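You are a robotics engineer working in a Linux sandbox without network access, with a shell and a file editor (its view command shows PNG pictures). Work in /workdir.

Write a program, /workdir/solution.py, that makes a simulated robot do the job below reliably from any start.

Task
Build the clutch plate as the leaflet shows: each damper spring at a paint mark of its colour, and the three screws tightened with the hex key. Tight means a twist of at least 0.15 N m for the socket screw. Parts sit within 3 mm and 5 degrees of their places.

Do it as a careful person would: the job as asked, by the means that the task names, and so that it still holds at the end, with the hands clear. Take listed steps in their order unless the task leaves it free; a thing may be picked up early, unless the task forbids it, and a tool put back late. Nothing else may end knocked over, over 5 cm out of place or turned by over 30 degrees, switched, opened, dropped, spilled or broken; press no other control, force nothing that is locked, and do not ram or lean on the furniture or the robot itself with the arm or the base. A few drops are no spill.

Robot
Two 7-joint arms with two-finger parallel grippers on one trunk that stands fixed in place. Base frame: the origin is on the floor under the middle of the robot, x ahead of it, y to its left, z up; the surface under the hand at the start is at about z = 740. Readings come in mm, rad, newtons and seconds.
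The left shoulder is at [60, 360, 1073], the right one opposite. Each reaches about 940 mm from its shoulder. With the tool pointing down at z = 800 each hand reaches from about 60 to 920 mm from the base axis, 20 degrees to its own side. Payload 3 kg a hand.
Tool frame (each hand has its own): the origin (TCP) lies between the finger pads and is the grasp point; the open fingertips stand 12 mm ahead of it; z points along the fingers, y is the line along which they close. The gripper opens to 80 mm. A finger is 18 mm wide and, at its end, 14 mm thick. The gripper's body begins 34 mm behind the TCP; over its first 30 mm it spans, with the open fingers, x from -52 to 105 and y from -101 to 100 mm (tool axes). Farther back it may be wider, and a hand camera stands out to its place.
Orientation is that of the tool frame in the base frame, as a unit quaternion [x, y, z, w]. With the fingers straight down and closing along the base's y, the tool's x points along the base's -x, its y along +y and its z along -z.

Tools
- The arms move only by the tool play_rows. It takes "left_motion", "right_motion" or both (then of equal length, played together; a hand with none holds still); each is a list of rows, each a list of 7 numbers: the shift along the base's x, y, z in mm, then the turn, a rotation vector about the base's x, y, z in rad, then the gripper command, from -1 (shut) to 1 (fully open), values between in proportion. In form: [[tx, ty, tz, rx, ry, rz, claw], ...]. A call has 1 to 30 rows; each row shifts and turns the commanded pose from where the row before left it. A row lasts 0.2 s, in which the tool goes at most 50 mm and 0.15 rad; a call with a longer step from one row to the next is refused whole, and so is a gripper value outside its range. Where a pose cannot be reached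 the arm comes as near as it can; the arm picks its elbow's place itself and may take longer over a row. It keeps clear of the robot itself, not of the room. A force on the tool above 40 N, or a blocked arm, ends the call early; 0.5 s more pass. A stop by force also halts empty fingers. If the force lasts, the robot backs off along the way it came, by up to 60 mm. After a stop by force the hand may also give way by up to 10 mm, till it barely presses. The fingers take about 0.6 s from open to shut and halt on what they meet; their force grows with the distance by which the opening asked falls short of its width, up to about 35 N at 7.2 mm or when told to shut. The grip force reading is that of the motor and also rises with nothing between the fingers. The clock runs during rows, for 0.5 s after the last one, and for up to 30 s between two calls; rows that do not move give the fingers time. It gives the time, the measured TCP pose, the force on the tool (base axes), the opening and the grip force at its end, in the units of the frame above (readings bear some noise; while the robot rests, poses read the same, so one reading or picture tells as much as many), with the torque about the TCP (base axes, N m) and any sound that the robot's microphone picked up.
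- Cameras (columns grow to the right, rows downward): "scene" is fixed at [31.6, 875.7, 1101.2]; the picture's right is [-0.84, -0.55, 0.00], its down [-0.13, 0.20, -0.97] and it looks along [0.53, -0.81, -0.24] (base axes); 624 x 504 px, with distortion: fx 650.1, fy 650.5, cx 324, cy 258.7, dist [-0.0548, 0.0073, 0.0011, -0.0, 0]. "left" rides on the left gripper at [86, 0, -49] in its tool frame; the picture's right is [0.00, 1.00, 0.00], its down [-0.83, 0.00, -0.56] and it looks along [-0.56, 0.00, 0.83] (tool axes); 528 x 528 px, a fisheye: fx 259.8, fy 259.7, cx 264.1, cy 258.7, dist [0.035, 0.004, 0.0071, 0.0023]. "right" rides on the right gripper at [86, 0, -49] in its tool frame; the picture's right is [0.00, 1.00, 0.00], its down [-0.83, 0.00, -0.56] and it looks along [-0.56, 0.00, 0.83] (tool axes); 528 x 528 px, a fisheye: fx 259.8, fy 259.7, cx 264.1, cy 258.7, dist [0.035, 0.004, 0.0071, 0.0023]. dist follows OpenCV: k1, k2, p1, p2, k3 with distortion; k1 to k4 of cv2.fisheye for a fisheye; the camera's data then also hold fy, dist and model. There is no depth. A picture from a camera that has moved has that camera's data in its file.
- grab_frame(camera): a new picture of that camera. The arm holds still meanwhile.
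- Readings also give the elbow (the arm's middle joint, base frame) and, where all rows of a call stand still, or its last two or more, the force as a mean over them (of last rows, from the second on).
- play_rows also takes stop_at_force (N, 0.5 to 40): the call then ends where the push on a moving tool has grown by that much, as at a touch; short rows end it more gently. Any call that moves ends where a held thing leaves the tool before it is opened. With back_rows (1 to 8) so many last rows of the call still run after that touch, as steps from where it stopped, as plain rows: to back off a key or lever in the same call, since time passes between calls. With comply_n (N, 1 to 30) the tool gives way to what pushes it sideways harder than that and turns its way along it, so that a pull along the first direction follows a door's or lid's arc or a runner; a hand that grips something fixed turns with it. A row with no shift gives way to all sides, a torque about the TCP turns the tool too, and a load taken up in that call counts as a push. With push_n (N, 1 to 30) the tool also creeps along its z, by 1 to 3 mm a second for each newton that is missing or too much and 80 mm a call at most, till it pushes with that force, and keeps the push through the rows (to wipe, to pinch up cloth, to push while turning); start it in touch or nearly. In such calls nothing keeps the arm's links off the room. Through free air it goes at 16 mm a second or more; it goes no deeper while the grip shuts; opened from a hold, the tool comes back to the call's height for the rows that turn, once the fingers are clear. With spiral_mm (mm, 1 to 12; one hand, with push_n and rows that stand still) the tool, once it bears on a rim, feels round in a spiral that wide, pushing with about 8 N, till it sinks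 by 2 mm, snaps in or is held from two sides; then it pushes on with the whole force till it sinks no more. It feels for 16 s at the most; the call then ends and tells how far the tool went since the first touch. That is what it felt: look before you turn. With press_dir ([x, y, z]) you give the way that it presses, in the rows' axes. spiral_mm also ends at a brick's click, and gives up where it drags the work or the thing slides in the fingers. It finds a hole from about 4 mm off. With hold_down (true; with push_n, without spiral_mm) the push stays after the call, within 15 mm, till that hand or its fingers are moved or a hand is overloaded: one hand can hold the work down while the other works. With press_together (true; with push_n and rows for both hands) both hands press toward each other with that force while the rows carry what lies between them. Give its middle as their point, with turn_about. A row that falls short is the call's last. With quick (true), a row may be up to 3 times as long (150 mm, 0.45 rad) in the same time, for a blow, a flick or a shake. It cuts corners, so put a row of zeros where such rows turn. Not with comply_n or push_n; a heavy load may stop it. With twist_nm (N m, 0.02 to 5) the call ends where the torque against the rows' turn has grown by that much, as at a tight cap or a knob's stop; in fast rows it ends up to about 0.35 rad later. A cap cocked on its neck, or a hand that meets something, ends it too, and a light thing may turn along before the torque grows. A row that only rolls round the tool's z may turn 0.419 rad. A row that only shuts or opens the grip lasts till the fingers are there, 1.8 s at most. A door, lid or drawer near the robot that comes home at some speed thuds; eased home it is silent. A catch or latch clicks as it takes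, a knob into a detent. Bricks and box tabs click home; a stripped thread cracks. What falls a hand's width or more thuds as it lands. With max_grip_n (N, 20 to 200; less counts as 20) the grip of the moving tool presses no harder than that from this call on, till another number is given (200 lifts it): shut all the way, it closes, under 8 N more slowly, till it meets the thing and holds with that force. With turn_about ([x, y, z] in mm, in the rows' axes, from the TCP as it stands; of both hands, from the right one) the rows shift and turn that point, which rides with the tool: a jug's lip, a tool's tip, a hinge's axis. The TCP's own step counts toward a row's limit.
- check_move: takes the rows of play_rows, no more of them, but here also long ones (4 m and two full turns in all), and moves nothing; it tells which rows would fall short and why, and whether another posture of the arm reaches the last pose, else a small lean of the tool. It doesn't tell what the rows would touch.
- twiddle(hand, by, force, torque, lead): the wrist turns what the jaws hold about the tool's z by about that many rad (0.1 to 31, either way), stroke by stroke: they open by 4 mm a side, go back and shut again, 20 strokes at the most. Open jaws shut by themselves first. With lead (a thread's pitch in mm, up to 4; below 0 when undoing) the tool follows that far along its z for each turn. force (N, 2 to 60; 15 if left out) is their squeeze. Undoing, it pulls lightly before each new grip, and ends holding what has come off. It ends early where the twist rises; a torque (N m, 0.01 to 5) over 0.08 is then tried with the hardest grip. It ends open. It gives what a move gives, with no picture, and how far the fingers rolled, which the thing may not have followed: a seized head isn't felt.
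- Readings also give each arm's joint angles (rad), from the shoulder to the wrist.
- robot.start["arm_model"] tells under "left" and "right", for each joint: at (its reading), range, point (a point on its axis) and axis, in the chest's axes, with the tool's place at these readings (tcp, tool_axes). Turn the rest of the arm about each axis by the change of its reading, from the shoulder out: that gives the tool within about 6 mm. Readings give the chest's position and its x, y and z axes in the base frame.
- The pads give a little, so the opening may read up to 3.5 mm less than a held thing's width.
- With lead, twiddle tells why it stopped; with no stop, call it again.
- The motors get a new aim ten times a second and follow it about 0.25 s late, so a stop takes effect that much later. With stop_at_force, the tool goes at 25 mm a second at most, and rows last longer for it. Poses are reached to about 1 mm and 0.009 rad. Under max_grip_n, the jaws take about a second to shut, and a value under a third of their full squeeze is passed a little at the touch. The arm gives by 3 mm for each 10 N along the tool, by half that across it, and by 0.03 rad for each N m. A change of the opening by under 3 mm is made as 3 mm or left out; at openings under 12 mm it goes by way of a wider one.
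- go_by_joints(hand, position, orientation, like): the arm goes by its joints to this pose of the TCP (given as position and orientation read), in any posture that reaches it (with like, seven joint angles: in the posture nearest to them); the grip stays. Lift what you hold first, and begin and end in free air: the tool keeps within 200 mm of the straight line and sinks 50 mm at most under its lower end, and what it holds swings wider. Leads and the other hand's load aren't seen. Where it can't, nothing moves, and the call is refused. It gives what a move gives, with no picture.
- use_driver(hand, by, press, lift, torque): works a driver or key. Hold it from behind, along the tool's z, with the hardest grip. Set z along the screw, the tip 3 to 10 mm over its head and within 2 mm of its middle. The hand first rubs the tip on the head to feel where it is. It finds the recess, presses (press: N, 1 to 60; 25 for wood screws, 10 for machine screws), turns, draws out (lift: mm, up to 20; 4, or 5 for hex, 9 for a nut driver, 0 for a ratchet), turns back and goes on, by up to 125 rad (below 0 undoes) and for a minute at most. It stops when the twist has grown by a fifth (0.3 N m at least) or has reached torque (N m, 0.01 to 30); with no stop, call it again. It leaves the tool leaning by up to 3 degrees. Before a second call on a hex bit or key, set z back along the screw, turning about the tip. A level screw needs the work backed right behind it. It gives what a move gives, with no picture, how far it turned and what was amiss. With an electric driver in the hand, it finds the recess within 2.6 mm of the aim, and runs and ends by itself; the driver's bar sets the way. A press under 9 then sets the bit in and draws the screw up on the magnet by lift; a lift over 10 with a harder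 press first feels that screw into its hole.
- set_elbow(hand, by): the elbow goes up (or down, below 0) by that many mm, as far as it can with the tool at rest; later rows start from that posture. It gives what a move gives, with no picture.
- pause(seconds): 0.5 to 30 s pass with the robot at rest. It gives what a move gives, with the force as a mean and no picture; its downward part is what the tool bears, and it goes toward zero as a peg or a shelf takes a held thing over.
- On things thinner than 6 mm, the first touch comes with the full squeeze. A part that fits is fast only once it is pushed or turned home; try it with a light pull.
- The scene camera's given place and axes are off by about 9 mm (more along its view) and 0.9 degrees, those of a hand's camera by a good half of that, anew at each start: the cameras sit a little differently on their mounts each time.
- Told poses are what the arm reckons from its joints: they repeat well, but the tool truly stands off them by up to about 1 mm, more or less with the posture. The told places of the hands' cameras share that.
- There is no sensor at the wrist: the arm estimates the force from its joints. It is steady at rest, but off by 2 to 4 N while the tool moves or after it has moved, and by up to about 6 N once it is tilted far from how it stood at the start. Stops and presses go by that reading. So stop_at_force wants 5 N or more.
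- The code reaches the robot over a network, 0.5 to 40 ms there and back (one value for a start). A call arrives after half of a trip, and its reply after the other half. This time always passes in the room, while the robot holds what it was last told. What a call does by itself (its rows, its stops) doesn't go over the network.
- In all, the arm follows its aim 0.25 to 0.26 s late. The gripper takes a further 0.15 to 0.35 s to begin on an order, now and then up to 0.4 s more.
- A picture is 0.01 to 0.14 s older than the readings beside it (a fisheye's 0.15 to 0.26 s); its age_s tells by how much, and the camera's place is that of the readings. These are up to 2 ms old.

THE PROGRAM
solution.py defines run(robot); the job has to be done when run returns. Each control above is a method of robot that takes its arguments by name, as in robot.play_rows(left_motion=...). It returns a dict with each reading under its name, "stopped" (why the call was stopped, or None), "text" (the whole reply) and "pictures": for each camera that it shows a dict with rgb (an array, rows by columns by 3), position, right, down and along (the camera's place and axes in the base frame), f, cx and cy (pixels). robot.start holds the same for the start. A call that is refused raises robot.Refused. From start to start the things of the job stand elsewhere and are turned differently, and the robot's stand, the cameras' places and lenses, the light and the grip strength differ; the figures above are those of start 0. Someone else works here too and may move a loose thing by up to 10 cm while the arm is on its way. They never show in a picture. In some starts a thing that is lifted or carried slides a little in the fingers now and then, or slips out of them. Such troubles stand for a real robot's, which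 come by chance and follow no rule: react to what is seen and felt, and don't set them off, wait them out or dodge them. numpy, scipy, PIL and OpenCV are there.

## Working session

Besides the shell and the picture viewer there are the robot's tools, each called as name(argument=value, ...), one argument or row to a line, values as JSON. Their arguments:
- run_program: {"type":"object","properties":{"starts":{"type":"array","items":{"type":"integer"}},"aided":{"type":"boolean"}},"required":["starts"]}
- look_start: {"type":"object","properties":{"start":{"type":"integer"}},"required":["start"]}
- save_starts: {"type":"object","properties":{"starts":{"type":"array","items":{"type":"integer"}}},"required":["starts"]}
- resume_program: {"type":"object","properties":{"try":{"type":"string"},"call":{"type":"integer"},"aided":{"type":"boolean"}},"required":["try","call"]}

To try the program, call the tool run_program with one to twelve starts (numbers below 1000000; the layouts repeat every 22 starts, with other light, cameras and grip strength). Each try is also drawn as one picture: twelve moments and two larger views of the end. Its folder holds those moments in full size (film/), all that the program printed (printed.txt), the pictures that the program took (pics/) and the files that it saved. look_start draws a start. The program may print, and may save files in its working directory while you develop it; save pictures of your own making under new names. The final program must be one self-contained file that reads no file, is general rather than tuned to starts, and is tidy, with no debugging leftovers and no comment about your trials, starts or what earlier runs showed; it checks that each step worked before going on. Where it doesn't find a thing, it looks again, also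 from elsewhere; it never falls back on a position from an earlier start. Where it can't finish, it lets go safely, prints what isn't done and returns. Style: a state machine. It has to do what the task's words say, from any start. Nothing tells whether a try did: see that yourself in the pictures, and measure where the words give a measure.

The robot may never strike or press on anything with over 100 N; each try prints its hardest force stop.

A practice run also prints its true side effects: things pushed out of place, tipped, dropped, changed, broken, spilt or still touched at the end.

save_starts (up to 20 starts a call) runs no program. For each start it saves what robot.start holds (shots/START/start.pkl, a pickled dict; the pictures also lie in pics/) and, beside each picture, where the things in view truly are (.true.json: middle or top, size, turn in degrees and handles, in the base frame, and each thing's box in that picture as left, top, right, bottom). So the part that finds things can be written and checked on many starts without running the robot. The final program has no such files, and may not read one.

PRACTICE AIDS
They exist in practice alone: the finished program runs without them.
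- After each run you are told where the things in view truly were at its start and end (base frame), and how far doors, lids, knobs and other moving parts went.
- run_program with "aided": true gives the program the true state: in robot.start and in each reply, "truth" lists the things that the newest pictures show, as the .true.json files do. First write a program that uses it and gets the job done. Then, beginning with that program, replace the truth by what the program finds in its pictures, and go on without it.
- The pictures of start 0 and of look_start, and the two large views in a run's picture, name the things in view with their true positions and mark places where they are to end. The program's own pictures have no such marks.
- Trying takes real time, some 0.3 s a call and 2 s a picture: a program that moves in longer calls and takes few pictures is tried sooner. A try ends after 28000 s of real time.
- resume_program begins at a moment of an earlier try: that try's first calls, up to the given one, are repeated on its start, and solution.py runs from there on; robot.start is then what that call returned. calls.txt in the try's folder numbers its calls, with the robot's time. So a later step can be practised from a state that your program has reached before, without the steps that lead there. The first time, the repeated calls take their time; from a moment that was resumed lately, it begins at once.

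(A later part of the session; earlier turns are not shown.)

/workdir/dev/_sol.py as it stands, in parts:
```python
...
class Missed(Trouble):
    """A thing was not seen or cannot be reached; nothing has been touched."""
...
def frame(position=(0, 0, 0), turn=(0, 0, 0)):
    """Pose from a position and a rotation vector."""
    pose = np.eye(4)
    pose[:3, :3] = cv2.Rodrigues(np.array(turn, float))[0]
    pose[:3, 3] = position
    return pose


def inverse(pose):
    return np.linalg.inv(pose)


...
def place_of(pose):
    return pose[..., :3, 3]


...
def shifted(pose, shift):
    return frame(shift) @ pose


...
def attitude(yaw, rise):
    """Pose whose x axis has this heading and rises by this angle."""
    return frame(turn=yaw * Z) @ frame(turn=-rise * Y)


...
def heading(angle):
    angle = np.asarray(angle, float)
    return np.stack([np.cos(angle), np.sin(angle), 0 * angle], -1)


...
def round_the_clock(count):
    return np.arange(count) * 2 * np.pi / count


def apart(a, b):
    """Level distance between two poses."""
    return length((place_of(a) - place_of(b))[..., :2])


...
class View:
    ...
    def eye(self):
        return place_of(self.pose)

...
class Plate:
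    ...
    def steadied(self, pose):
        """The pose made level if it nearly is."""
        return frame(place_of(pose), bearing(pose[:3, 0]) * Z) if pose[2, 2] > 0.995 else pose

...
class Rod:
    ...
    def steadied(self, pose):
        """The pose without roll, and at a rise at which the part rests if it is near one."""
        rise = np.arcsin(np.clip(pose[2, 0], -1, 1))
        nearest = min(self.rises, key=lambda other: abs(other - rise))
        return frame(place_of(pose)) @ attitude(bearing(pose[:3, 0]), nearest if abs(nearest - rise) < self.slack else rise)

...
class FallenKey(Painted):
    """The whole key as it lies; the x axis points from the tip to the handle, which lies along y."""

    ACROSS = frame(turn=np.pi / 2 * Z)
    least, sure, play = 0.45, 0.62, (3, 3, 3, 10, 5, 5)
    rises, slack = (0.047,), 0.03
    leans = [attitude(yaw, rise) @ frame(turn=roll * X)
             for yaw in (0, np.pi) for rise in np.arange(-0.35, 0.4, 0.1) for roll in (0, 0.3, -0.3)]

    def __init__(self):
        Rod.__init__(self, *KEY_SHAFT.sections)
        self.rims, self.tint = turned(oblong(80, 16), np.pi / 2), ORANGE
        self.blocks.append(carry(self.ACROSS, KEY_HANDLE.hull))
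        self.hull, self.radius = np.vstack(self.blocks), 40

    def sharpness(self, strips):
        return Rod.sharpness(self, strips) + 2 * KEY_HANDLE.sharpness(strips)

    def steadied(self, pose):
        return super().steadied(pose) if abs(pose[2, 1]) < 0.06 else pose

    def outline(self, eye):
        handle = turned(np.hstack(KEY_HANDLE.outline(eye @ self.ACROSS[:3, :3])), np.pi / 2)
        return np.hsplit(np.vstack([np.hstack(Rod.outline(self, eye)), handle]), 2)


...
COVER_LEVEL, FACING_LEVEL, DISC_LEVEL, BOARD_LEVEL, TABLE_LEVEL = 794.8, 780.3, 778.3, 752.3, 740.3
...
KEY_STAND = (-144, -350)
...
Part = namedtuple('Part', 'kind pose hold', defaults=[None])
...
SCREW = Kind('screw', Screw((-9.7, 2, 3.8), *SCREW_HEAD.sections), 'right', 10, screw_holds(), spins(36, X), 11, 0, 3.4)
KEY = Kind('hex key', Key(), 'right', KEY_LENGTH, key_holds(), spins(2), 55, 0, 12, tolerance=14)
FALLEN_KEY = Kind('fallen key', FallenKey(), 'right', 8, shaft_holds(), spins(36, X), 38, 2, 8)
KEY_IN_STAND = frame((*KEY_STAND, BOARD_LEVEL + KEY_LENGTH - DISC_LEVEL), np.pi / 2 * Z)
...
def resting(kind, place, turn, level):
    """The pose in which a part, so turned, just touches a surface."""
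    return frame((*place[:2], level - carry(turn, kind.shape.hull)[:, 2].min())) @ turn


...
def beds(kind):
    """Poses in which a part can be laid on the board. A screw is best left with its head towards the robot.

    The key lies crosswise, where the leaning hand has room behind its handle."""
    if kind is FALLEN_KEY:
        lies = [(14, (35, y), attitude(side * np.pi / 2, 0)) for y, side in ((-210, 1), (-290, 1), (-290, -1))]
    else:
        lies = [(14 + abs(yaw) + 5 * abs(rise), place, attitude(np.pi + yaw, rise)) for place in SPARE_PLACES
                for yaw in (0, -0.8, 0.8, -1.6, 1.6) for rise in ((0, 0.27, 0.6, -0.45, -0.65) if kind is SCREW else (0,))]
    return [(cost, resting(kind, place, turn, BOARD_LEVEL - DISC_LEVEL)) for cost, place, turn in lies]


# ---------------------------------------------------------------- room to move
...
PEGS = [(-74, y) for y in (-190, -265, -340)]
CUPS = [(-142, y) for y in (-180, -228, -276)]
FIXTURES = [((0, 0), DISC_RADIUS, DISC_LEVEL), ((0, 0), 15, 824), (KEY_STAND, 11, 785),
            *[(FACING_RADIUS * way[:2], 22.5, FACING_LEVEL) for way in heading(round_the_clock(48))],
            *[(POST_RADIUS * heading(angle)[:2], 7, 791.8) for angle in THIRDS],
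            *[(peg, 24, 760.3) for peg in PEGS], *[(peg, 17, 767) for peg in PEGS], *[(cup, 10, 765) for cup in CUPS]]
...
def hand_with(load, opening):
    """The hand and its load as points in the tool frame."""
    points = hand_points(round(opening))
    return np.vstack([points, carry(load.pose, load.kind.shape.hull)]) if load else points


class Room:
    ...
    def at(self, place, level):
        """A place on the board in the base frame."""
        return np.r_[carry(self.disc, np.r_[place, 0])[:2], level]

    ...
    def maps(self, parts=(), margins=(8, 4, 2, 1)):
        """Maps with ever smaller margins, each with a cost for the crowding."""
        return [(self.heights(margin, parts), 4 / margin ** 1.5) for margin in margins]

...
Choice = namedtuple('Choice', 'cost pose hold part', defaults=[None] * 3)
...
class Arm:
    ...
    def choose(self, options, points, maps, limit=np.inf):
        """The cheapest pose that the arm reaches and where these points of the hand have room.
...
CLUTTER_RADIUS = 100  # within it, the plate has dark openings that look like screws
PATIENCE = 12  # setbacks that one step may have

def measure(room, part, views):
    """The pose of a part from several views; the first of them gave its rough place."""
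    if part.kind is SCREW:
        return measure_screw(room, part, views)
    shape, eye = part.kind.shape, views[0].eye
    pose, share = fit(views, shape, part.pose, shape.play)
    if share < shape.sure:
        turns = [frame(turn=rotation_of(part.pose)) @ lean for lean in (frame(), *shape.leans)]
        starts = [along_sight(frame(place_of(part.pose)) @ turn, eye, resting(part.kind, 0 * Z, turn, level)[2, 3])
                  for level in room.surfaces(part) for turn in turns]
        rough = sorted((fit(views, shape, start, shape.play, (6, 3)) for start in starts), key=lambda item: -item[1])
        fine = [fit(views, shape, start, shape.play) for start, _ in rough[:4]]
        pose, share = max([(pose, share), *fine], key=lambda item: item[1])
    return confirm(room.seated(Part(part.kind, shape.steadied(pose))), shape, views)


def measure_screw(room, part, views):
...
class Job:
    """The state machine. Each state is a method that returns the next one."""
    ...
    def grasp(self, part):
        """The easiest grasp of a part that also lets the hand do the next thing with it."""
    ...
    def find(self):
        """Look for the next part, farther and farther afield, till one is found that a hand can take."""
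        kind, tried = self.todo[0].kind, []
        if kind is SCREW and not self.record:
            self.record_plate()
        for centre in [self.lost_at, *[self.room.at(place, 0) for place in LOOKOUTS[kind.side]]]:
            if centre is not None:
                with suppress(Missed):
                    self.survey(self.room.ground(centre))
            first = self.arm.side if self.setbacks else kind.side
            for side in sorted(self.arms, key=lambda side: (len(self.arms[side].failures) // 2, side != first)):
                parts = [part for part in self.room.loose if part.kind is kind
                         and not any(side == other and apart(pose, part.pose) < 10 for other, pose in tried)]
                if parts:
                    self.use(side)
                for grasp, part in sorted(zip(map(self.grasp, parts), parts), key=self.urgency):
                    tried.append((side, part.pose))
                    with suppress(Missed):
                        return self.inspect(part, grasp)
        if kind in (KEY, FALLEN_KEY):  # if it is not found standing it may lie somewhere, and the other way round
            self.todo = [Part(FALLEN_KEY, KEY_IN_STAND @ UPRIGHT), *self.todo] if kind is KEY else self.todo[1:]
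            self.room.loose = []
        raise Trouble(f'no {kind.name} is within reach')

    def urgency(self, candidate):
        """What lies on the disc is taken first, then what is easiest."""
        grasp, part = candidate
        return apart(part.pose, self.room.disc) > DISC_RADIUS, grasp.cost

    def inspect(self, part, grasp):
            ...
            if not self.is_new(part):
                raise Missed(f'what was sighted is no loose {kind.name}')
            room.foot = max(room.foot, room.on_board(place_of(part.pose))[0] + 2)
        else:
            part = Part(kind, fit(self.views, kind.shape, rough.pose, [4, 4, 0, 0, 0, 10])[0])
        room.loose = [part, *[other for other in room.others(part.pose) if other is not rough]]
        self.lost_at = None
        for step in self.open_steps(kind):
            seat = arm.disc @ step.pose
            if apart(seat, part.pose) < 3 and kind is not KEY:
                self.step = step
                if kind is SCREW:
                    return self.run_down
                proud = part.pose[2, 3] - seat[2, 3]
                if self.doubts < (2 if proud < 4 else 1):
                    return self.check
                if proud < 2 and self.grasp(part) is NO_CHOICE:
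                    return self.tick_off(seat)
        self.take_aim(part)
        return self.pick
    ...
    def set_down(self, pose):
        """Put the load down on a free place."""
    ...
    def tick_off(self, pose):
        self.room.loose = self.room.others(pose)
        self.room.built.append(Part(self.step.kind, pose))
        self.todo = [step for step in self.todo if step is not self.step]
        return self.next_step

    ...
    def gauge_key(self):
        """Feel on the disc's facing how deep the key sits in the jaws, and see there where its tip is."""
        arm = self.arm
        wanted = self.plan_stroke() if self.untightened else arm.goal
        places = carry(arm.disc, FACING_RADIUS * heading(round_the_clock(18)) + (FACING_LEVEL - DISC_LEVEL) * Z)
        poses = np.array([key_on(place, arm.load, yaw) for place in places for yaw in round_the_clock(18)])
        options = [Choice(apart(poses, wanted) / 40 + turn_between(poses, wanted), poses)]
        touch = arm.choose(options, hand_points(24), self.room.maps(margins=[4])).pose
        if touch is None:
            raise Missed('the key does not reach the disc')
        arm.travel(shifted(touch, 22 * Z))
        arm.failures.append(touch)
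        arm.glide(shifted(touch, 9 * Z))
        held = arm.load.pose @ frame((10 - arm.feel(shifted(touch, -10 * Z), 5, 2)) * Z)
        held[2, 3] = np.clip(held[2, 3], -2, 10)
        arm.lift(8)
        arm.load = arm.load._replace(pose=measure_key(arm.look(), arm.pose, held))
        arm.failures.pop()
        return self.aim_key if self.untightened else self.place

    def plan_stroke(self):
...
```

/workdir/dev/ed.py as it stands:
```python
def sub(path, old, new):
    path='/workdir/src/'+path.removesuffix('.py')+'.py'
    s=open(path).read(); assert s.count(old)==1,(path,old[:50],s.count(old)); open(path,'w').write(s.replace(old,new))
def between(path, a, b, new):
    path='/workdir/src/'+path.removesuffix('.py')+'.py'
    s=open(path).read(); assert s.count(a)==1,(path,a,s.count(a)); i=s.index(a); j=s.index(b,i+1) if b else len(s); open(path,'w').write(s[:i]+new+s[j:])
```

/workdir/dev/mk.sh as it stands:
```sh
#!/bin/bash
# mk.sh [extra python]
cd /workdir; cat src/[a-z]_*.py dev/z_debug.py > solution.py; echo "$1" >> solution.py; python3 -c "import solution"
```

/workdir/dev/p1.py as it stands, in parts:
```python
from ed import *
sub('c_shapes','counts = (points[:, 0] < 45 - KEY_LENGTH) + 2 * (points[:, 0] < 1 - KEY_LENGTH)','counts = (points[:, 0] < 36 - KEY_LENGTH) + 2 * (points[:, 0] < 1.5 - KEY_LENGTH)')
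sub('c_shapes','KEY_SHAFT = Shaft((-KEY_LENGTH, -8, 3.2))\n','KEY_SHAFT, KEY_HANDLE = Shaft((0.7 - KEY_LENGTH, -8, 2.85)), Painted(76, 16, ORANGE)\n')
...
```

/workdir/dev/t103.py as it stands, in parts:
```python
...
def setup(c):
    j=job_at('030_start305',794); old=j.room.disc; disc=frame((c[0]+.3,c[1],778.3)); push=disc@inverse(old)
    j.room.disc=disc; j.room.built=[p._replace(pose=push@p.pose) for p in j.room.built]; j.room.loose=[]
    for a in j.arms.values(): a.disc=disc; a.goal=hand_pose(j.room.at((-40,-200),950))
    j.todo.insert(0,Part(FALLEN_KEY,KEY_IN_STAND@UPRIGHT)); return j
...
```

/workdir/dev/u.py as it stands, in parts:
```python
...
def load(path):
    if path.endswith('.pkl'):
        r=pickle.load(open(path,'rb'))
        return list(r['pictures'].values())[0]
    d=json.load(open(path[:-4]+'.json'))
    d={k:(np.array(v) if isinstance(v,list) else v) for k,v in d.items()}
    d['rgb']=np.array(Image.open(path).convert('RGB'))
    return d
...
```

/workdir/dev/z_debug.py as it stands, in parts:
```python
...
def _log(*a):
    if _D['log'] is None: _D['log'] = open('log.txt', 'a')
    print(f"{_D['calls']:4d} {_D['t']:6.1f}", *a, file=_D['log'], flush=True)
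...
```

View /workdir/v/a.png

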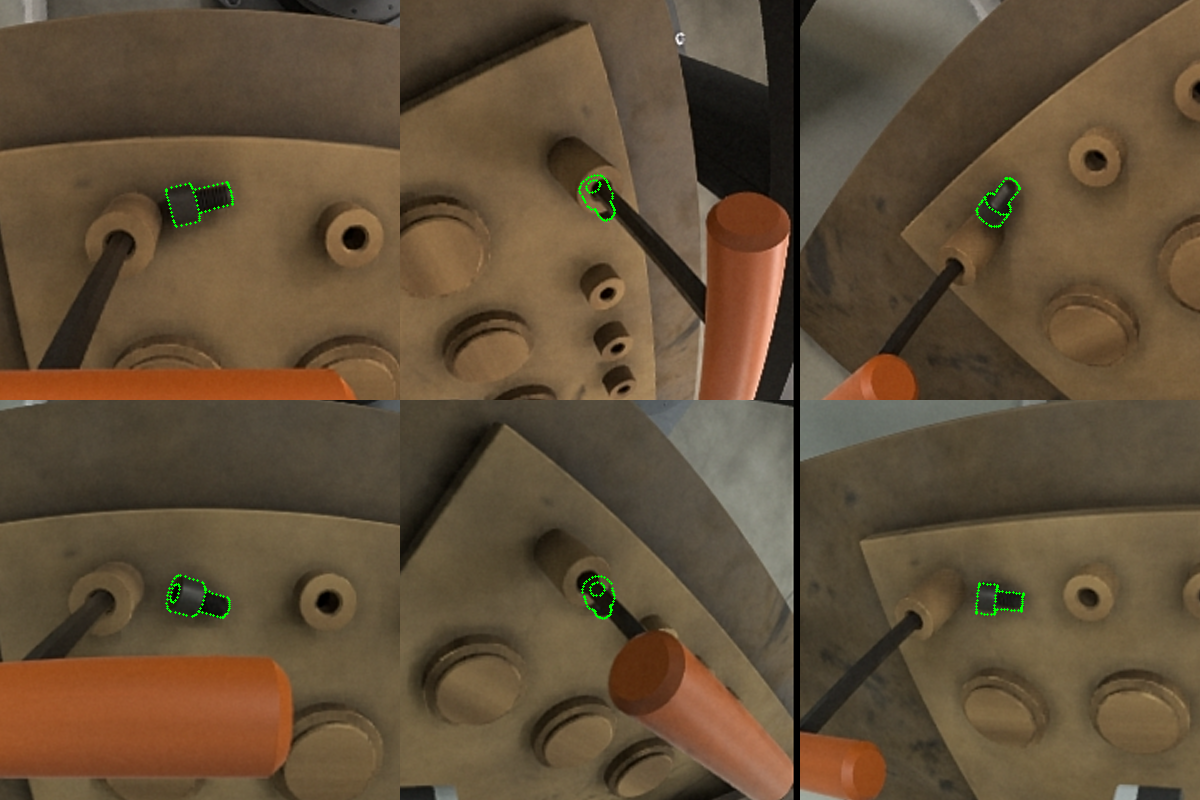

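```bash
cd /workdir/dev; cat hook_drop.txt; echo ------; cat z_debug.py
```

```text
FIXTURES += [(peg, 29.5, 763.5) for peg in PEGS] + [(cup, 7, 773.5) for cup in CUPS]
_H = dict(n=0, rng=None); DROPS = 4
def HOOK(job, state):
    name = state.__name__
    if name == 'next_step' and len(job.todo) == 15:
        job.todo = [job.todo[10], job.todo[14]]
        _H['rng'] = np.random.default_rng(int(abs(job.room.disc[0, 3]) * 1e4) % 100000)
    if name == 'gauge_key' and _H['n'] < DROPS:
        arm, rng, room = job.arm, _H['rng'], job.room; _H['n'] += 1
        for _ in range(30):
            end = np.array([rng.uniform(-100, 40), -100]); t = rng.uniform(0.15, 1.0); way = np.r_[unit(end - KEY_STAND), 0]
            tip = room.at(np.array(KEY_STAND) * (1 - t) + t * end, 802); pose = key_on(tip, arm.load, rng.uniform(0, 6.3))
            if arm.strain(pose) < 3 and arm.strain(shifted(pose, 72 * way)) < 3: break
        try:
            arm.travel(shifted(pose, -24 * way)); arm.opening = 34; arm.slide(shifted(pose, 72 * way), 24)
        except Trouble: pass
        _log('TDROP', _H['n'], room.on_board(tip)); arm.slipped = True; job.setbacks = 1
        if _H['n'] > 1: job.todo.insert(0, Part(FALLEN_KEY, KEY_IN_STAND @ UPRIGHT))
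        return job.recover
    return state
PATIENCE = 7
------


# ======== dev only
import pickle, time, traceback, os
np.set_printoptions(precision=1, suppress=True, linewidth=250)
_D = dict(t=0.0, calls=0, looks=[], log=None, job=None, truth=None, n=0)
def _log(*a):
    if _D['log'] is None: _D['log'] = open('log.txt', 'a')
    print(f"{_D['calls']:4d} {_D['t']:6.1f}", *a, file=_D['log'], flush=True)
def _name(shape):
    for k, v in globals().items():
        if v is shape and k.isupper(): return k
        if isinstance(v, Kind) and v.shape is shape: return v.name
    return 'shape'
class _Robot:
    def __init__(s, r): s.r = r; s.start = r.start; s.Refused = r.Refused
    def __getattr__(s, n):
        f = getattr(s.r, n)
        def g(**k):
            _D['calls'] += 1
            try: r = f(**k)
            except s.Refused as e: _log('REFUSED', n, e); raise
            _D['t'] = r.get('clock', _D['t']); _D['reply'] = r if 'clock' in r else _D.get('reply')
            if 'truth' in r and n == 'grab_frame': _D['truth'] = r['truth']
            extra = [l for l in r['text'].split('\n') if not l.startswith(('left_', 'right_', 'chest', 'clock', 'stopped', 'left joints', 'right joints', 'stops so far')) and n != 'grab_frame']
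            if r.get('stopped') or extra: _log('   !', n, str(r.get('stopped'))[:90], str(extra)[:300])
            return r
        return g
_fit = fit
def fit(views, shape, pose, play, *a, **k):
    p, q = _fit(views, shape, pose, play, *a, **k); d = inverse(pose) @ p
    if a and a[0] == (6, 3): return p, q
    _log('   fit', _name(shape), [getattr(v, 'n', -1) for v in views], f'q={q:.2f}', place_of(p), 'd', place_of(p) - place_of(pose), 'deg', np.degrees(rotation_of(d)))
    _D['looks'].append(('fit', _name(shape), [getattr(v, 'n', -1) for v in views], pose, p, q))
    return p, q
_spot = spot
def spot(view, shape, *a, **k):
    r = _spot(view, shape, *a, **k)
    if a[1] < 20: return r
    _log('   spot', _name(shape), [(round(float(s), 2), place_of(p)[:2].round().tolist()) for s, p in r[:6]]); return r
_dark = dark_spots
def dark_spots(view, *a):
    r = _dark(view, *a); _log('   diff' if len(a) > 2 else '   dark', [(round(float(s), 2), place_of(p)[:2].round().tolist()) for s, p in r[:7]]); return r
_mi = Missed.__init__
def _missed(s, *a): _mi(s, *a); _log('  MISSED', *a)
Missed.__init__ = _missed
def _wrap(cls, name, after):
    f = getattr(cls, name)
    def g(self, *a, **k):
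        r = f(self, *a, **k); after(self, r, *a, **k); return r
    g.__name__ = name; setattr(cls, name, g)
def _looked(arm, v):
    v.n = _D['calls']; _D['looks'].append(('look', v.n, arm.side, arm.pose, arm.mount, arm.gain, arm.disc, arm.load and (arm.load.kind.name, arm.load.pose), _D['truth']))
    tr = ''
    if arm.load and _D['truth']:
        T = [t for t in _D['truth'] if t['name'].split()[-1] == arm.load.kind.name.split()[-1]]
        if T:
            t = min(T, key=lambda t: length(t['centre'] - place_of(arm.pose))); tr = f"truth-load {t['centre'] - place_of(arm.pose @ arm.load.pose)} y{t['yaw']} t{t['tilt']}"
    _log('  look', arm.side, place_of(arm.pose), 'w', arm.width, tr)
_wrap(Arm, 'look', _looked)
_wrap(Arm, 'travel', lambda a, r, p, *x, **k: _log('  travel', a.side, place_of(p), 'yaw', round(np.degrees(bearing(-p[:3, 0]))), 'tilt', round(np.degrees(np.arccos(-p[2, 2] * 0.999999))), a.joints))
_wrap(Arm, 'feel', lambda a, r, p, *x, **k: _log('  feel', place_of(p), 'off', place_of(a.pose) - place_of(p), 'F', _D['reply'][a.side + '_ft_force'], 'w', a.width))
_wrap(Arm, 'grip', lambda a, r, w: _log('  grip', a.side, round(w, 1), '->', a.width))
_wrap(Arm, 'turn', lambda a, r, ang, *x, **k: _log('  turn', round(ang, 2), 'off', place_of(a.pose) - place_of(a.goal), 'z', a.pose[2, 3], 'F', _D['reply'][a.side + '_ft_force'], 'M', _D['reply'][a.side + '_moment'], 'w', a.width, 'q7', round(a.joints[6], 2), r))
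_wrap(Job, 'note_parts', lambda j, r, *a: j.setbacks and _log('  loose', [(place_of(p.pose).round().tolist(), round(np.degrees(np.arccos(p.pose[2, 2] * .99999)))) for p in j.room.loose if p.kind is j.todo[0].kind]))
_wrap(Job, 'pat', lambda j, r, *a: _log('  pat', round(r, 1)))
_wrap(Job, 'wind', lambda j, r, *a, **k: _log('  wind', r, 'depth %.1f' % j.depth(), 'stroke %.1f' % j.stroke))
def _screws():
    return [(t['centre'], t['yaw'], t['tilt']) for t in (_D['truth'] or []) if t['name'] in ('socket screw', 'long hex key') and t['centre'][2] > 785]
_mk = measure_key
def measure_key(view, tool, held):
    r = _mk(view, tool, held); T = [t for t in (_D['truth'] or []) if t['name'] == 'long hex key']
    _log('  key', 'tip in tool', carry(r, -KEY_LENGTH * Z), 'handle', place_of(r), 'err', T and carry(inverse(tool @ r), T[0]['centre']), _screws()); return r
_wrap(Job, 'aim_key', lambda j, r: _log('  touch depth %.1f' % j.depth(), 'tip off', carry(j.arm.pose @ j.arm.load.pose, -KEY_LENGTH * Z) - j.socket, 'socket', j.socket, _screws()))
_wrap(Job, 'take_aim', lambda j, r, p: _log('  aim', p.kind.name, place_of(p.pose), 'axis', np.degrees([bearing(p.pose[:3, 0]), np.arcsin(p.pose[2, 0] * .99999)]), 'cost %.1f' % r.cost, 'hold', ([h is r.hold for h in p.kind.holds] + [True]).index(True), round(r.hold.cost, 1), 'slant', round(np.degrees(slant_of(r.pose))), 'truth', [(t['centre'], t['tilt']) for t in (_D['truth'] or []) if t['name'].split()[-1] == p.kind.name.split()[-1] and length(t['centre'] - place_of(p.pose)) < 25]))
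def _dump():
    j = _D['job']
    pickle.dump(_D['looks'], open('looks.pkl', 'wb'))
def _state(j):
    P = lambda L: [(p.kind.name, p.pose, p.hold and tuple(p.hold)) for p in L]
    return dict(room=j.room and (j.room.disc, P(j.room.built), P(j.room.loose)), todo=P(j.todo), step=[s is j.step for s in j.todo], parked=set(j.parked), side=j.arm and j.arm.side,
                arms={s: (a.mount, a.gain, a.disc, a.opening, a.goal, a.load and P([a.load])) for s, a in j.arms.items()},
                extra={k: __import__("copy").copy(v) for k, v in vars(j).items() if k not in ('robot', 'room', 'todo', 'parked', 'arm', 'arms', 'target', 'views', 'step', 'faults', 'record') and not callable(v)})
def _restore(j, d):
    K = {v.name: v for v in globals().values() if isinstance(v, Kind)}; P = lambda L: [Part(K[n], p, w and Hold(*w)) for n, p, w in L]
    j.room = Room(d['room'][0]); j.room.built, j.room.loose = P(d['room'][1]), P(d['room'][2]); j.todo = P(d['todo']); j.parked = d['parked']; j.arm = j.arms[d['side']]
    vars(j).update(d['extra']); j.step = next((s for s, f in zip(j.todo, d['step']) if f), None)
    for s, a in j.arms.items():
        a.mount, a.gain, a.disc, a.opening, a.goal, l = d['arms'][s]; a.load = l and P(l)[0]; a.room = j.room
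def run(robot):
    t0 = time.time(); states = {}; trouble_count = []
    robot = _Robot(robot)
    if RESUME:
        d = pickle.load(open(f'/workdir/runs/{RESUME[0]}/states.pkl', 'rb')); now = robot.start; robot.start = d['start']
        job = Job(robot); _restore(job, d[RESUME[1]]); state = getattr(job, d[RESUME[1]]['state']); _D['calls'] = RESUME[1]
        for a in job.arms.values(): a.note(now if 'clock' in now else d[RESUME[1]]['reply'])
    else:
        job = Job(robot); state = job.find_disc
    states['start'] = {k: v for k, v in robot.start.items()}
    _D['job'] = job
    try:
        while state and job.setbacks < PATIENCE:
            state = HOOK(job, state)
            if not state: break
            _log('STATE', state.__name__, job.todo[0].kind.name if job.todo else '', len(job.todo))
            states[_D['calls']] = dict(_state(job), state=state.__name__, reply={k: v for k, v in (_D.get('reply') or {}).items() if k != 'pictures'})
            try: state = state()
            except job.faults as trouble:
                _log('TROUBLE', trouble); trouble_count.append(f"{_D['calls']}:{str(trouble)[:50]}"); job.setbacks += 1; state = job.recover
            _dump(); pickle.dump(states, open('states.pkl', 'wb'))
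        if state: job.give_up()
        job.clear_hands(); _log('END')
    except Exception:
        _log(traceback.format_exc()); print('CRASH', traceback.format_exc()[-300:])
    _dump(); print(f"t={_D['t']:.0f} real={time.time() - t0:.0f}", [t for t in trouble_count if 'on its way' not in t and 'test slip' not in t][:5])
RESUME = None
def HOOK(job, state): return state
```

```bash
cd /workdir/dev; cat > e2.py <<'E'
from ed import *
sub('h_job',"""PATIENCE = 12""","""KEY_IN_CUP = shifted(KEY_IN_STAND, (*np.subtract(CUPS[0], KEY_STAND), -6))  # where it waits if it is in the way
PATIENCE = 12""")
sub('h_job',"""        pose, share = max([(pose, share), *fine], key=lambda item: item[1])
""","""        pose, share = max([(pose, share), *fine], key=lambda item: item[1])
    if part.kind is FALLEN_KEY and share < 0.36:
        raise Missed('what was sighted is not the key')
""")
sub('h_job',"""        if kind in (KEY, FALLEN_KEY):  # if it""","""        stand = self.room.disc @ KEY_IN_STAND
        if kind is SCREW and any(apart(pose, stand) < 65 for _, pose in tried):
            if any(part.kind is KEY and apart(part.pose, stand) < 20 for part in self.room.built):
                self.todo.insert(0, Part(KEY, KEY_IN_CUP))
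                return self.next_step
        if kind in (KEY, FALLEN_KEY):  # if it""")
sub('h_job',"""            seat = arm.disc @ step.pose
            if apart(seat, part.pose) < 3 and kind is not KEY:
                self.step = step
""","""            self.step, seat = step, arm.disc @ step.pose
            if self.key_is_in_the_way() and apart(seat, part.pose) < 50:
                return self.tick_off(part.pose)
            if apart(seat, part.pose) < 3 and kind is not KEY:
""")
sub('h_job',"""    def urgency(self, candidate):""","""    def key_is_in_the_way(self):
        \"\"\"Whether the present step only moves the key aside, to make room for the hand.\"\"\"
        return self.todo[0].kind is KEY and len(self.todo) > 1

    def urgency(self, candidate):""")
sub('h_job',"""        if kind is FALLEN_KEY:
            self.todo.pop(0)
            return self.find
        return""","""        if kind is FALLEN_KEY:
            self.todo.pop(0)
            return self.find
        if self.key_is_in_the_way():  # it leans in the cup, so see where it has come to stand
            self.setbacks += 1
            self.lost_at = place_of(pose)
            return self.find
        return""")
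sub('h_job',"""        return self.aim_key if self.untightened else self.place
""","""        return self.aim_key if self.untightened and not self.key_is_in_the_way() else self.place
""")
sub('c_shapes',"least, sure, play = 0.45, 0.62","least, sure, play = 0.47, 0.62")
E
python3 e2.py; cat > hook_cup.txt <<'E'
FIXTURES += [(peg, 29.5, 763.5) for peg in PEGS]
_H = dict(n=0)
Job.urgency = lambda self, c: (c[0].cost == np.inf, -c[1].pose[1, 3])
def HOOK(job, state):
    name = state.__name__
    if name == 'next_step' and len(job.todo) == 15:
        job.todo = job.todo[10:]
    if name == 'next_step' and len(job.todo) == 3 and _H['n'] == 0:
        _H['n'] = 1; job.todo.insert(0, Part(KEY, KEY_IN_CUP))
    if name == 'place' and _H['n'] == 1 and job.arm.load.kind is SCREW:
        _H['n'] = 2; arm = job.arm
        rests = [(0, resting(SCREW, (x, y), attitude(yaw, rise), BOARD_LEVEL - DISC_LEVEL)) for x, y in ((-140, -318), (-118, -325), (-125, -312)) for yaw in round_the_clock(8) for rise in (0, 0.6, 1.57)]
        options = [Choice(c, shifted(arm.disc @ r, 3 * Z) @ SCREW.alike @ inverse(arm.load.pose)) for c, r in rests]
        pose = arm.choose(options, hand_with(arm.load, 22), job.room.maps(job.room.loose, (4, 2))).pose
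        _log('TLAY', pose is not None)
        if pose is not None:
            job.set_down(pose); job.todo.insert(0, Part(KEY, KEY_IN_STAND)); return job.next_step
    return state
PATIENCE = 6
E
./mk.sh "$(cat hook_cup.txt)"; cat > t113.py <<'E'
from t103 import *
def one(c):
    j=setup(c); j.todo=[Part(KEY,KEY_IN_CUP),Part(SCREW,np.eye(4)),Part(KEY,KEY_IN_STAND)]; j.untightened=j.untightened[:2]; j.arm=j.arms['right']; out=[str(c)]
    g=j.grasp(Part(KEY,j.room.disc@KEY_IN_STAND)); out.append('%.1f'%g.cost)
    j.todo=j.todo[2:]
    for a in round_the_clock(6):
        tip=j.room.at(CUPS[0],752.3); p=frame(tip,0.27*heading(a))@frame(108*Z,np.pi/2*Z); p=KEY.shape.steadied(p)
        out.append('%.1f'%j.grasp(Part(KEY,p)).cost)
    return ' '.join(out)
if __name__=='__main__':
    with Pool(2) as p: print('\n'.join(p.map(one,[(447,-80),(747,-30),(497,70),(497,-80)])))
E
OMP_NUM_THREADS=1 timeout 100 python3 t113.py
```

```text
(447, -80) 11.4 12.2 11.3 11.0 11.3 11.7 inf
(747, -30) 2.4 3.7 3.0 3.0 3.6 3.0 3.0
(497, 70) 5.8 6.8 5.6 6.1 6.4 6.1 6.8
(497, -80) 6.7 7.7 6.8 6.5 7.0 7.1 8.4
```

run_program(
  starts=[334],
  aided=true,
)

```text
start 334: the program ran to its end; ended at 1442 s after 985 calls; force stops 0; side effects: none; picture: runs/033_start334/film.png
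truly, at the start (base frame, mm): splined hub middle [561.0, 420.0, 768.0], turned 177.0 degrees; damper cover middle [557.0, -188.0, 759.0], turned -90.0 degrees; friction washer middle [423.0, -120.0, 761.0], turned -90.0 degrees; friction washer middle [423.0, -270.0, 761.0], turned -90.0 degrees; blue preload ring middle [423.0, -195.0, 761.0], turned -90.0 degrees; red damper spring middle [476.0, 428.0, 762.0], turned -85.0 degrees; yellow damper spring middle [387.0, 453.0, 762.0], turned -62.0 degrees; red damper spring middle [433.0, 337.0, 762.0], turned -90.0 degrees; yellow damper spring middle [399.0, 391.0, 762.0], turned -48.0 degrees; red damper spring middle [525.0, 247.0, 762.0], turned -44.0 degrees; yellow damper spring middle [371.0, 269.0, 762.0], turned -90.0 degrees; socket screw middle [355.0, -110.0, 763.0], turned -90.0 degrees; socket screw middle [372.0, -149.0, 758.0], turned 21.0 degrees; socket screw middle [336.0, -210.0, 758.0], turned 145.0 degrees; long hex key middle [353.0, -280.0, 810.0], turned -90.0 degrees; lined clutch disc middle [497.0, 70.0, 788.0], turned -90.0 degrees
truly, at the end (base frame, mm): splined hub middle [561.0, 420.0, 768.0], turned 177.0 degrees; damper cover middle [498.0, 69.0, 799.0], turned -90.0 degrees; friction washer middle [423.0, -120.0, 761.0], turned -90.0 degrees; friction washer middle [423.0, -270.0, 761.0], turned -90.0 degrees; blue preload ring middle [423.0, -195.0, 761.0], turned -90.0 degrees; red damper spring middle [476.0, 428.0, 762.0], turned -85.0 degrees; yellow damper spring middle [387.0, 453.0, 762.0], turned -62.0 degrees; red damper spring middle [433.0, 337.0, 762.0], turned -90.0 degrees; yellow damper spring middle [399.0, 390.0, 762.0], turned -48.0 degrees; red damper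 spring middle [525.0, 247.0, 762.0], turned -44.0 degrees; yellow damper spring middle [371.0, 269.0, 762.0], turned -90.0 degrees; socket screw middle [532.0, 9.0, 793.0], turned 3.0 degrees; socket screw middle [532.0, 130.0, 793.0], turned -75.0 degrees; socket screw middle [427.0, 70.0, 793.0], turned 177.0 degrees
t=1442 real=5696 []
```

```bash
cd /workdir/dev; grep -nE "STATE|TROUBLE|MISSED|TLAY" ../runs/033_start334/log.txt | awk '{ $1=""; print }' | cut -c1-90 | uniq -f2 | grep -vE "aim_key|drive|gauge_key hex key 1" | head -120; uptime; ps aux --sort=-%cpu | head -8 | cut -c1-200
```

```text
 0 0.0 STATE find_disc 0
 0 0.0 STATE calibrate 0
 26 34.9 STATE next_step cover 5
 26 34.9 STATE find cover 5
 32 41.8 STATE pick cover 5
 42 51.7 STATE place cover 5
 50 63.1 STATE check cover 5
 58 70.6 STATE next_step screw 4
 58 70.6 STATE find screw 4
 73 95.3 STATE pick screw 4
 83 106.1 STATE place screw 4
 91 117.5 STATE run_down screw 4
 141 199.0 STATE next_step hex key 4
 141 199.0 STATE find hex key 4
 144 204.6 STATE pick hex key 4
 155 221.8 STATE gauge_key hex key 4
 162 230.7 STATE place hex key 4
 171 243.3 STATE find hex key 4
 184 259.2 STATE next_step screw 3
 184 259.2 STATE find screw 3
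 195 278.4 MISSED the screw cannot be grasped there
 199 286.1 MISSED the screw is not where it was seen
 211 300.8 STATE pick screw 3
 223 327.6 TLAY True
 231 337.3 STATE next_step hex key 4
 231 337.3 STATE find hex key 4
 235 345.7 STATE pick hex key 4
 246 363.6 STATE gauge_key hex key 4
 252 371.9 STATE place hex key 4
 261 384.9 STATE find hex key 4
 274 403.5 STATE next_step screw 3
 274 403.5 STATE find screw 3
 277 411.3 MISSED the screw is not where it was seen
 286 421.6 STATE pick screw 3
 298 440.6 STATE place screw 3
 305 450.4 STATE find screw 3
 314 463.4 STATE pick screw 3
 326 495.2 STATE place screw 3
 334 507.6 STATE find screw 3
 344 521.3 STATE pick screw 3
 354 534.8 STATE place screw 3
 362 548.9 STATE run_down screw 3
 415 634.3 STATE next_step screw 2
 415 634.3 STATE find screw 2
 419 640.1 MISSED the screw is not where it was seen
 431 650.1 MISSED what was sighted is no screw
 445 665.1 MISSED the screw is not where it was seen
 458 681.2 MISSED what was sighted is no screw
 477 703.6 MISSED the screw is not where it was seen
 493 725.3 MISSED what was sighted is no screw
 508 741.3 MISSED the screw is not where it was seen
 541 784.8 MISSED what was sighted is no screw
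 544 793.6 MISSED the screw is not where it was seen
 558 813.9 MISSED what was sighted is no screw
 565 825.5 MISSED the screw is not where it was seen
 578 841.1 MISSED what was sighted is no screw
 594 860.5 STATE next_step hex key 3
 594 860.5 STATE find hex key 3
 597 868.6 STATE pick hex key 3
 608 887.0 STATE gauge_key hex key 3
 615 896.3 STATE place hex key 3
 624 909.5 STATE find hex key 3
 637 926.8 STATE next_step screw 2
 637 926.8 STATE find screw 2
 649 942.0 MISSED what was sighted is no screw
 685 980.1 STATE pick screw 2
 697 998.3 STATE place screw 2
 704 1007.6 STATE find screw 2
 718 1026.4 MISSED what was sighted is no screw
 728 1038.4 STATE pick screw 2
 740 1059.2 STATE place screw 2
 748 1071.7 STATE find screw 2
 762 1088.0 MISSED what was sighted is no screw
 771 1097.2 STATE pick screw 2
 781 1109.8 STATE place screw 2
 789 1120.8 STATE run_down screw 2
 840 1203.1 STATE next_step hex key 1
 840 1203.1 STATE find hex key 1
 843 1212.7 STATE pick hex key 1
 971 1422.2 STATE place hex key 1
 980 1434.9 STATE check hex key 1
 984 1439.5 STATE next_step 0
 17:33:21 up 10:15,  0 users,  load average: 0.01, 0.01, 0.00
USER       PID %CPU %MEM    VSZ   RSS TTY      STAT START   TIME COMMAND
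root         1  0.5  0.3  65944 13472 ?        S<Ll 07:17   3:32 /process_api --firecracker-init --addr 0.0.0.0:2024 --max-ws-buffer-size 32768 --block-local-connections --log-vsock-port 5002 --contro
root      4437  0.1  0.0      0     0 ?        I    17:24   0:01 [kdamond.0]
root        43  0.0  0.0      0     0 ?        SN   07:17   0:06 [khugepaged]
root      4432  0.0  0.0      0     0 ?        I    16:36   0:00 [kworker/1:1-events]
root      4314  0.0  0.0      0     0 ?        I    15:40   0:00 [kworker/0:2-events]
root        15  0.0  0.0      0     0 ?        I    07:17   0:02 [rcu_preempt]
```

```bash
cd /workdir/runs/033_start334; ls -l --time-style=full-iso . | cut -c30-; python3 - <<'E'
import glob,os,time
fs=sorted(glob.glob('pics/*.png'),key=os.path.getmtime); t=[os.path.getmtime(f) for f in fs]
print(len(fs),time.ctime(t[0]),time.ctime(t[-1]))
gaps=sorted(((b-a,f,time.ctime(b)) for a,b,f in zip(t,t[1:],fs[1:])),reverse=True)[:8]
for g in gaps: print(g)
import numpy as np; print(np.median(np.diff(t)))
E
head -5 calls.txt
```

```text
708 1970-01-01 00:00:00.000000000 +0000 calls.txt
096 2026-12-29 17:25:10.820426673 +0000 film
846 1970-01-01 00:00:00.000000000 +0000 film.png
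042 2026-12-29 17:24:12.887499234 +0000 log.txt
538 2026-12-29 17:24:12.892429274 +0000 looks.pkl
480 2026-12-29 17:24:06.788270153 +0000 pics
 20 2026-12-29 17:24:12.892429274 +0000 printed.txt
716 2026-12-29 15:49:15.627896674 +0000 solution.py
303 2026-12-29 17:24:06.912429543 +0000 states.pkl
184 Thu Jan  1 00:00:00 1970 Thu Jan  1 00:00:00 1970
(0.0, 'pics/996_right.png', 'Thu Jan  1 00:00:00 1970')
(0.0, 'pics/979_right.png', 'Thu Jan  1 00:00:00 1970')
(0.0, 'pics/975_right.png', 'Thu Jan  1 00:00:00 1970')
(0.0, 'pics/962_right.png', 'Thu Jan  1 00:00:00 1970')
(0.0, 'pics/958_right.png', 'Thu Jan  1 00:00:00 1970')
(0.0, 'pics/944_right.png', 'Thu Jan  1 00:00:00 1970')
(0.0, 'pics/940_right.png', 'Thu Jan  1 00:00:00 1970')
(0.0, 'pics/925_right.png', 'Thu Jan  1 00:00:00 1970')
0.0
1 2.8 s go_by_joints
2 5.4 s go_by_joints
3 6.4 s pause
4 6.4 s grab_frame
5 9.0 s go_by_joints
```

```bash
cd /workdir/runs; for d in $(ls | grep -E "^0(2[0-9]|3[0-9])_"); do n=$(wc -l < $d/calls.txt 2>/dev/null); echo "$d calls=$n $(grep -oE 't=[0-9]+ real=[0-9]+' $d/printed.txt 2>/dev/null) start=$(date -r $d/solution.py +%d_%H:%M 2>/dev/null) end=$(date -r $d/log.txt +%d_%H:%M 2>/dev/null)"; done | tail -75; nproc; df -h /workdir | tail -1
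```

```text
024_start168 calls=901 t=1247 real=4706 start=28_23:25 end=29_00:43
024_start170 calls=932 t=1305 real=4944 start=28_23:24 end=29_00:47
024_start174 calls=839 t=1136 real=4504 start=28_23:24 end=29_00:39
025_start179 calls=719 t=962 real=2635 start=29_01:21 end=29_02:05
025_start180 calls=967 t=1385 real=4290 start=29_01:21 end=29_02:33
025_start181 calls=885 t=1246 real=4150 start=29_01:20 end=29_02:29
025_start183 calls=918 t=1247 real=4121 start=29_01:21 end=29_02:30
025_start186 calls=1033 t=1418 real=4747 start=29_01:21 end=29_02:40
025_start188 calls=861 t=1188 real=3953 start=29_01:21 end=29_02:27
025_start189 calls=1030 t=1439 real=4716 start=29_01:20 end=29_02:39
025_start191 calls=857 t=1189 real=4039 start=29_01:20 end=29_02:28
025_start193 calls=863 t=1195 real=4105 start=29_01:21 end=29_02:29
025_start194 calls=937 t=1279 real=4270 start=29_01:21 end=29_02:32
025_start195 calls=887 t=1242 real=4041 start=29_01:20 end=29_02:27
025_start197 calls=988 t=1358 real=4285 start=29_01:21 end=29_02:33
026_start198 calls=451 t=628 real=1129 start=29_02:47 end=29_03:06
026_start199 calls=997 t=1206 real=2624 start=29_02:47 end=29_03:30
026_start200 calls=647 t=918 real=1955 start=29_02:47 end=29_03:19
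026_start201 calls=441 t=593 real=1048 start=29_02:47 end=29_03:04
026_start204 calls=1295 t=1671 real=4474 start=29_02:47 end=29_04:01
026_start206 calls=420 t=596 real=1028 start=29_02:47 end=29_03:04
026_start207 calls=1908 t=2134 real=6804 start=29_02:47 end=29_04:40
026_start209 calls=443 t=584 real=1038 start=29_02:47 end=29_03:05
026_start211 calls=1419 t=1820 real=4050 start=29_02:47 end=29_03:55
026_start212 calls=375 t=477 real=855 start=29_02:47 end=29_03:02
026_start214 calls=1085 t=1418 real=3331 start=29_02:47 end=29_03:43
026_start218 calls=1552 t=1971 real=4260 start=29_02:47 end=29_03:58
027_start207 calls=327 t=387 real=60 start=29_04:47 end=29_05:03
028_start220 calls=949 t=1273 real=4171 start=29_05:15 end=29_06:25
028_start221 calls=1181 t=1906 real=4628 start=29_05:16 end=29_06:34
028_start222 calls=871 t=1192 real=3434 start=29_05:15 end=29_06:12
028_start224 calls=1620 t=2227 real=5462 start=29_05:16 end=29_06:47
028_start226 calls=1132 t=1539 real=3621 start=29_05:16 end=29_06:16
028_start227 calls=1246 t=1739 real=4217 start=29_05:16 end=29_06:27
028_start230 calls=1364 t=1891 real=4509 start=29_05:16 end=29_06:31
028_start232 calls=1399 t=1870 real=4497 start=29_05:15 end=29_06:30
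028_start235 calls=995 t=1320 real=3561 start=29_05:16 end=29_06:15
028_start237 calls=347 t=1308 real=3306 start=29_05:16 end=29_06:11
028_start238 calls=1017 t=1405 real=3624 start=29_05:15 end=29_06:16
028_start241 calls=1199 t=1575 real=4006 start=29_05:16 end=29_06:23
029_start242 calls=1010 t=1175 real=4120 start=29_07:46 end=29_08:54
029_start243 calls=877 t=1022 real=3736 start=29_07:46 end=29_08:49
029_start244 calls=1053 t=1372 real=4524 start=29_07:47 end=29_09:02
029_start245 calls=1162 t=1414 real=4755 start=29_07:46 end=29_09:05
029_start248 calls=1083 t=1308 real=4473 start=29_07:47 end=29_09:02
029_start250 calls=1289 t=1562 real=5185 start=29_07:46 end=29_09:13
029_start251 calls=1289 t=1572 real=4973 start=29_07:46 end=29_09:09
029_start253 calls=1316 t=1584 real=5127 start=29_07:46 end=29_09:12
029_start256 calls=1130 t=1351 real=4355 start=29_07:46 end=29_08:59
029_start258 calls=1260 t=1505 real=4808 start=29_07:46 end=29_09:06
030_start300 calls=925 t=1280 real=6596 start=29_09:21 end=29_11:11
030_start301 calls=1108 t=1535 real=8026 start=29_09:20 end=29_11:34
030_start302 calls=1019 t=1373 real=7238 start=29_09:21 end=29_11:21
030_start303 calls=1099 t=1257 real=6633 start=29_09:20 end=29_11:11
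030_start304 calls=830 t=1142 real=6241 start=29_09:22 end=29_11:06
030_start305 calls=1065 t=1362 real=5761 start=29_09:21 end=29_10:57
030_start306 calls=859 t=1136 real=5876 start=29_09:22 end=29_11:00
030_start307 calls=874 t=1178 real=6252 start=29_09:22 end=29_11:06
030_start308 calls=1043 t=1345 real=5782 start=29_09:20 end=29_10:57
030_start309 calls=1164 t=1624 real=7904 start=29_09:21 end=29_11:33
030_start310 calls=1021 t=1411 real=7807 start=29_09:22 end=29_11:32
030_start311 calls=433 t=612 real=3843 start=29_09:20 end=29_10:24
031_start264 calls=516 t=859 real=2854 start=29_11:56 end=29_12:43
031_start265 calls=525 t=904 real=2734 start=29_11:56 end=29_12:41
032_start312 calls=1559 t=2155 real=7915 start=29_12:53 end=29_15:05
032_start313 calls=1933 t=2456 real=8585 start=29_12:55 end=29_15:18
032_start314 calls=916 t=1324 real=6782 start=29_12:52 end=29_14:46
032_start315 calls=1290 t=1775 real=7483 start=29_12:53 end=29_14:57
032_start316 calls=987 t=1388 real=7610 start=29_12:54 end=29_15:01
032_start317 calls=1077 t=1606 real=8105 start=29_12:53 end=29_15:08
032_start318 calls=1109 t=1608 real=7904 start=29_12:55 end=29_15:07
032_start319 calls=1055 t=1543 real=7864 start=29_12:54 end=29_15:05
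032_start320 calls=1104 t=1818 real=7528 start=29_12:54 end=29_14:59
032_start321 calls=1388 t=1962 real=9432 start=29_12:54 end=29_15:31
033_start334 calls=985 t=1442 real=5696 start=29_15:49 end=29_17:24
2
/dev/vda        252G  4.2G   78G   6% /
```

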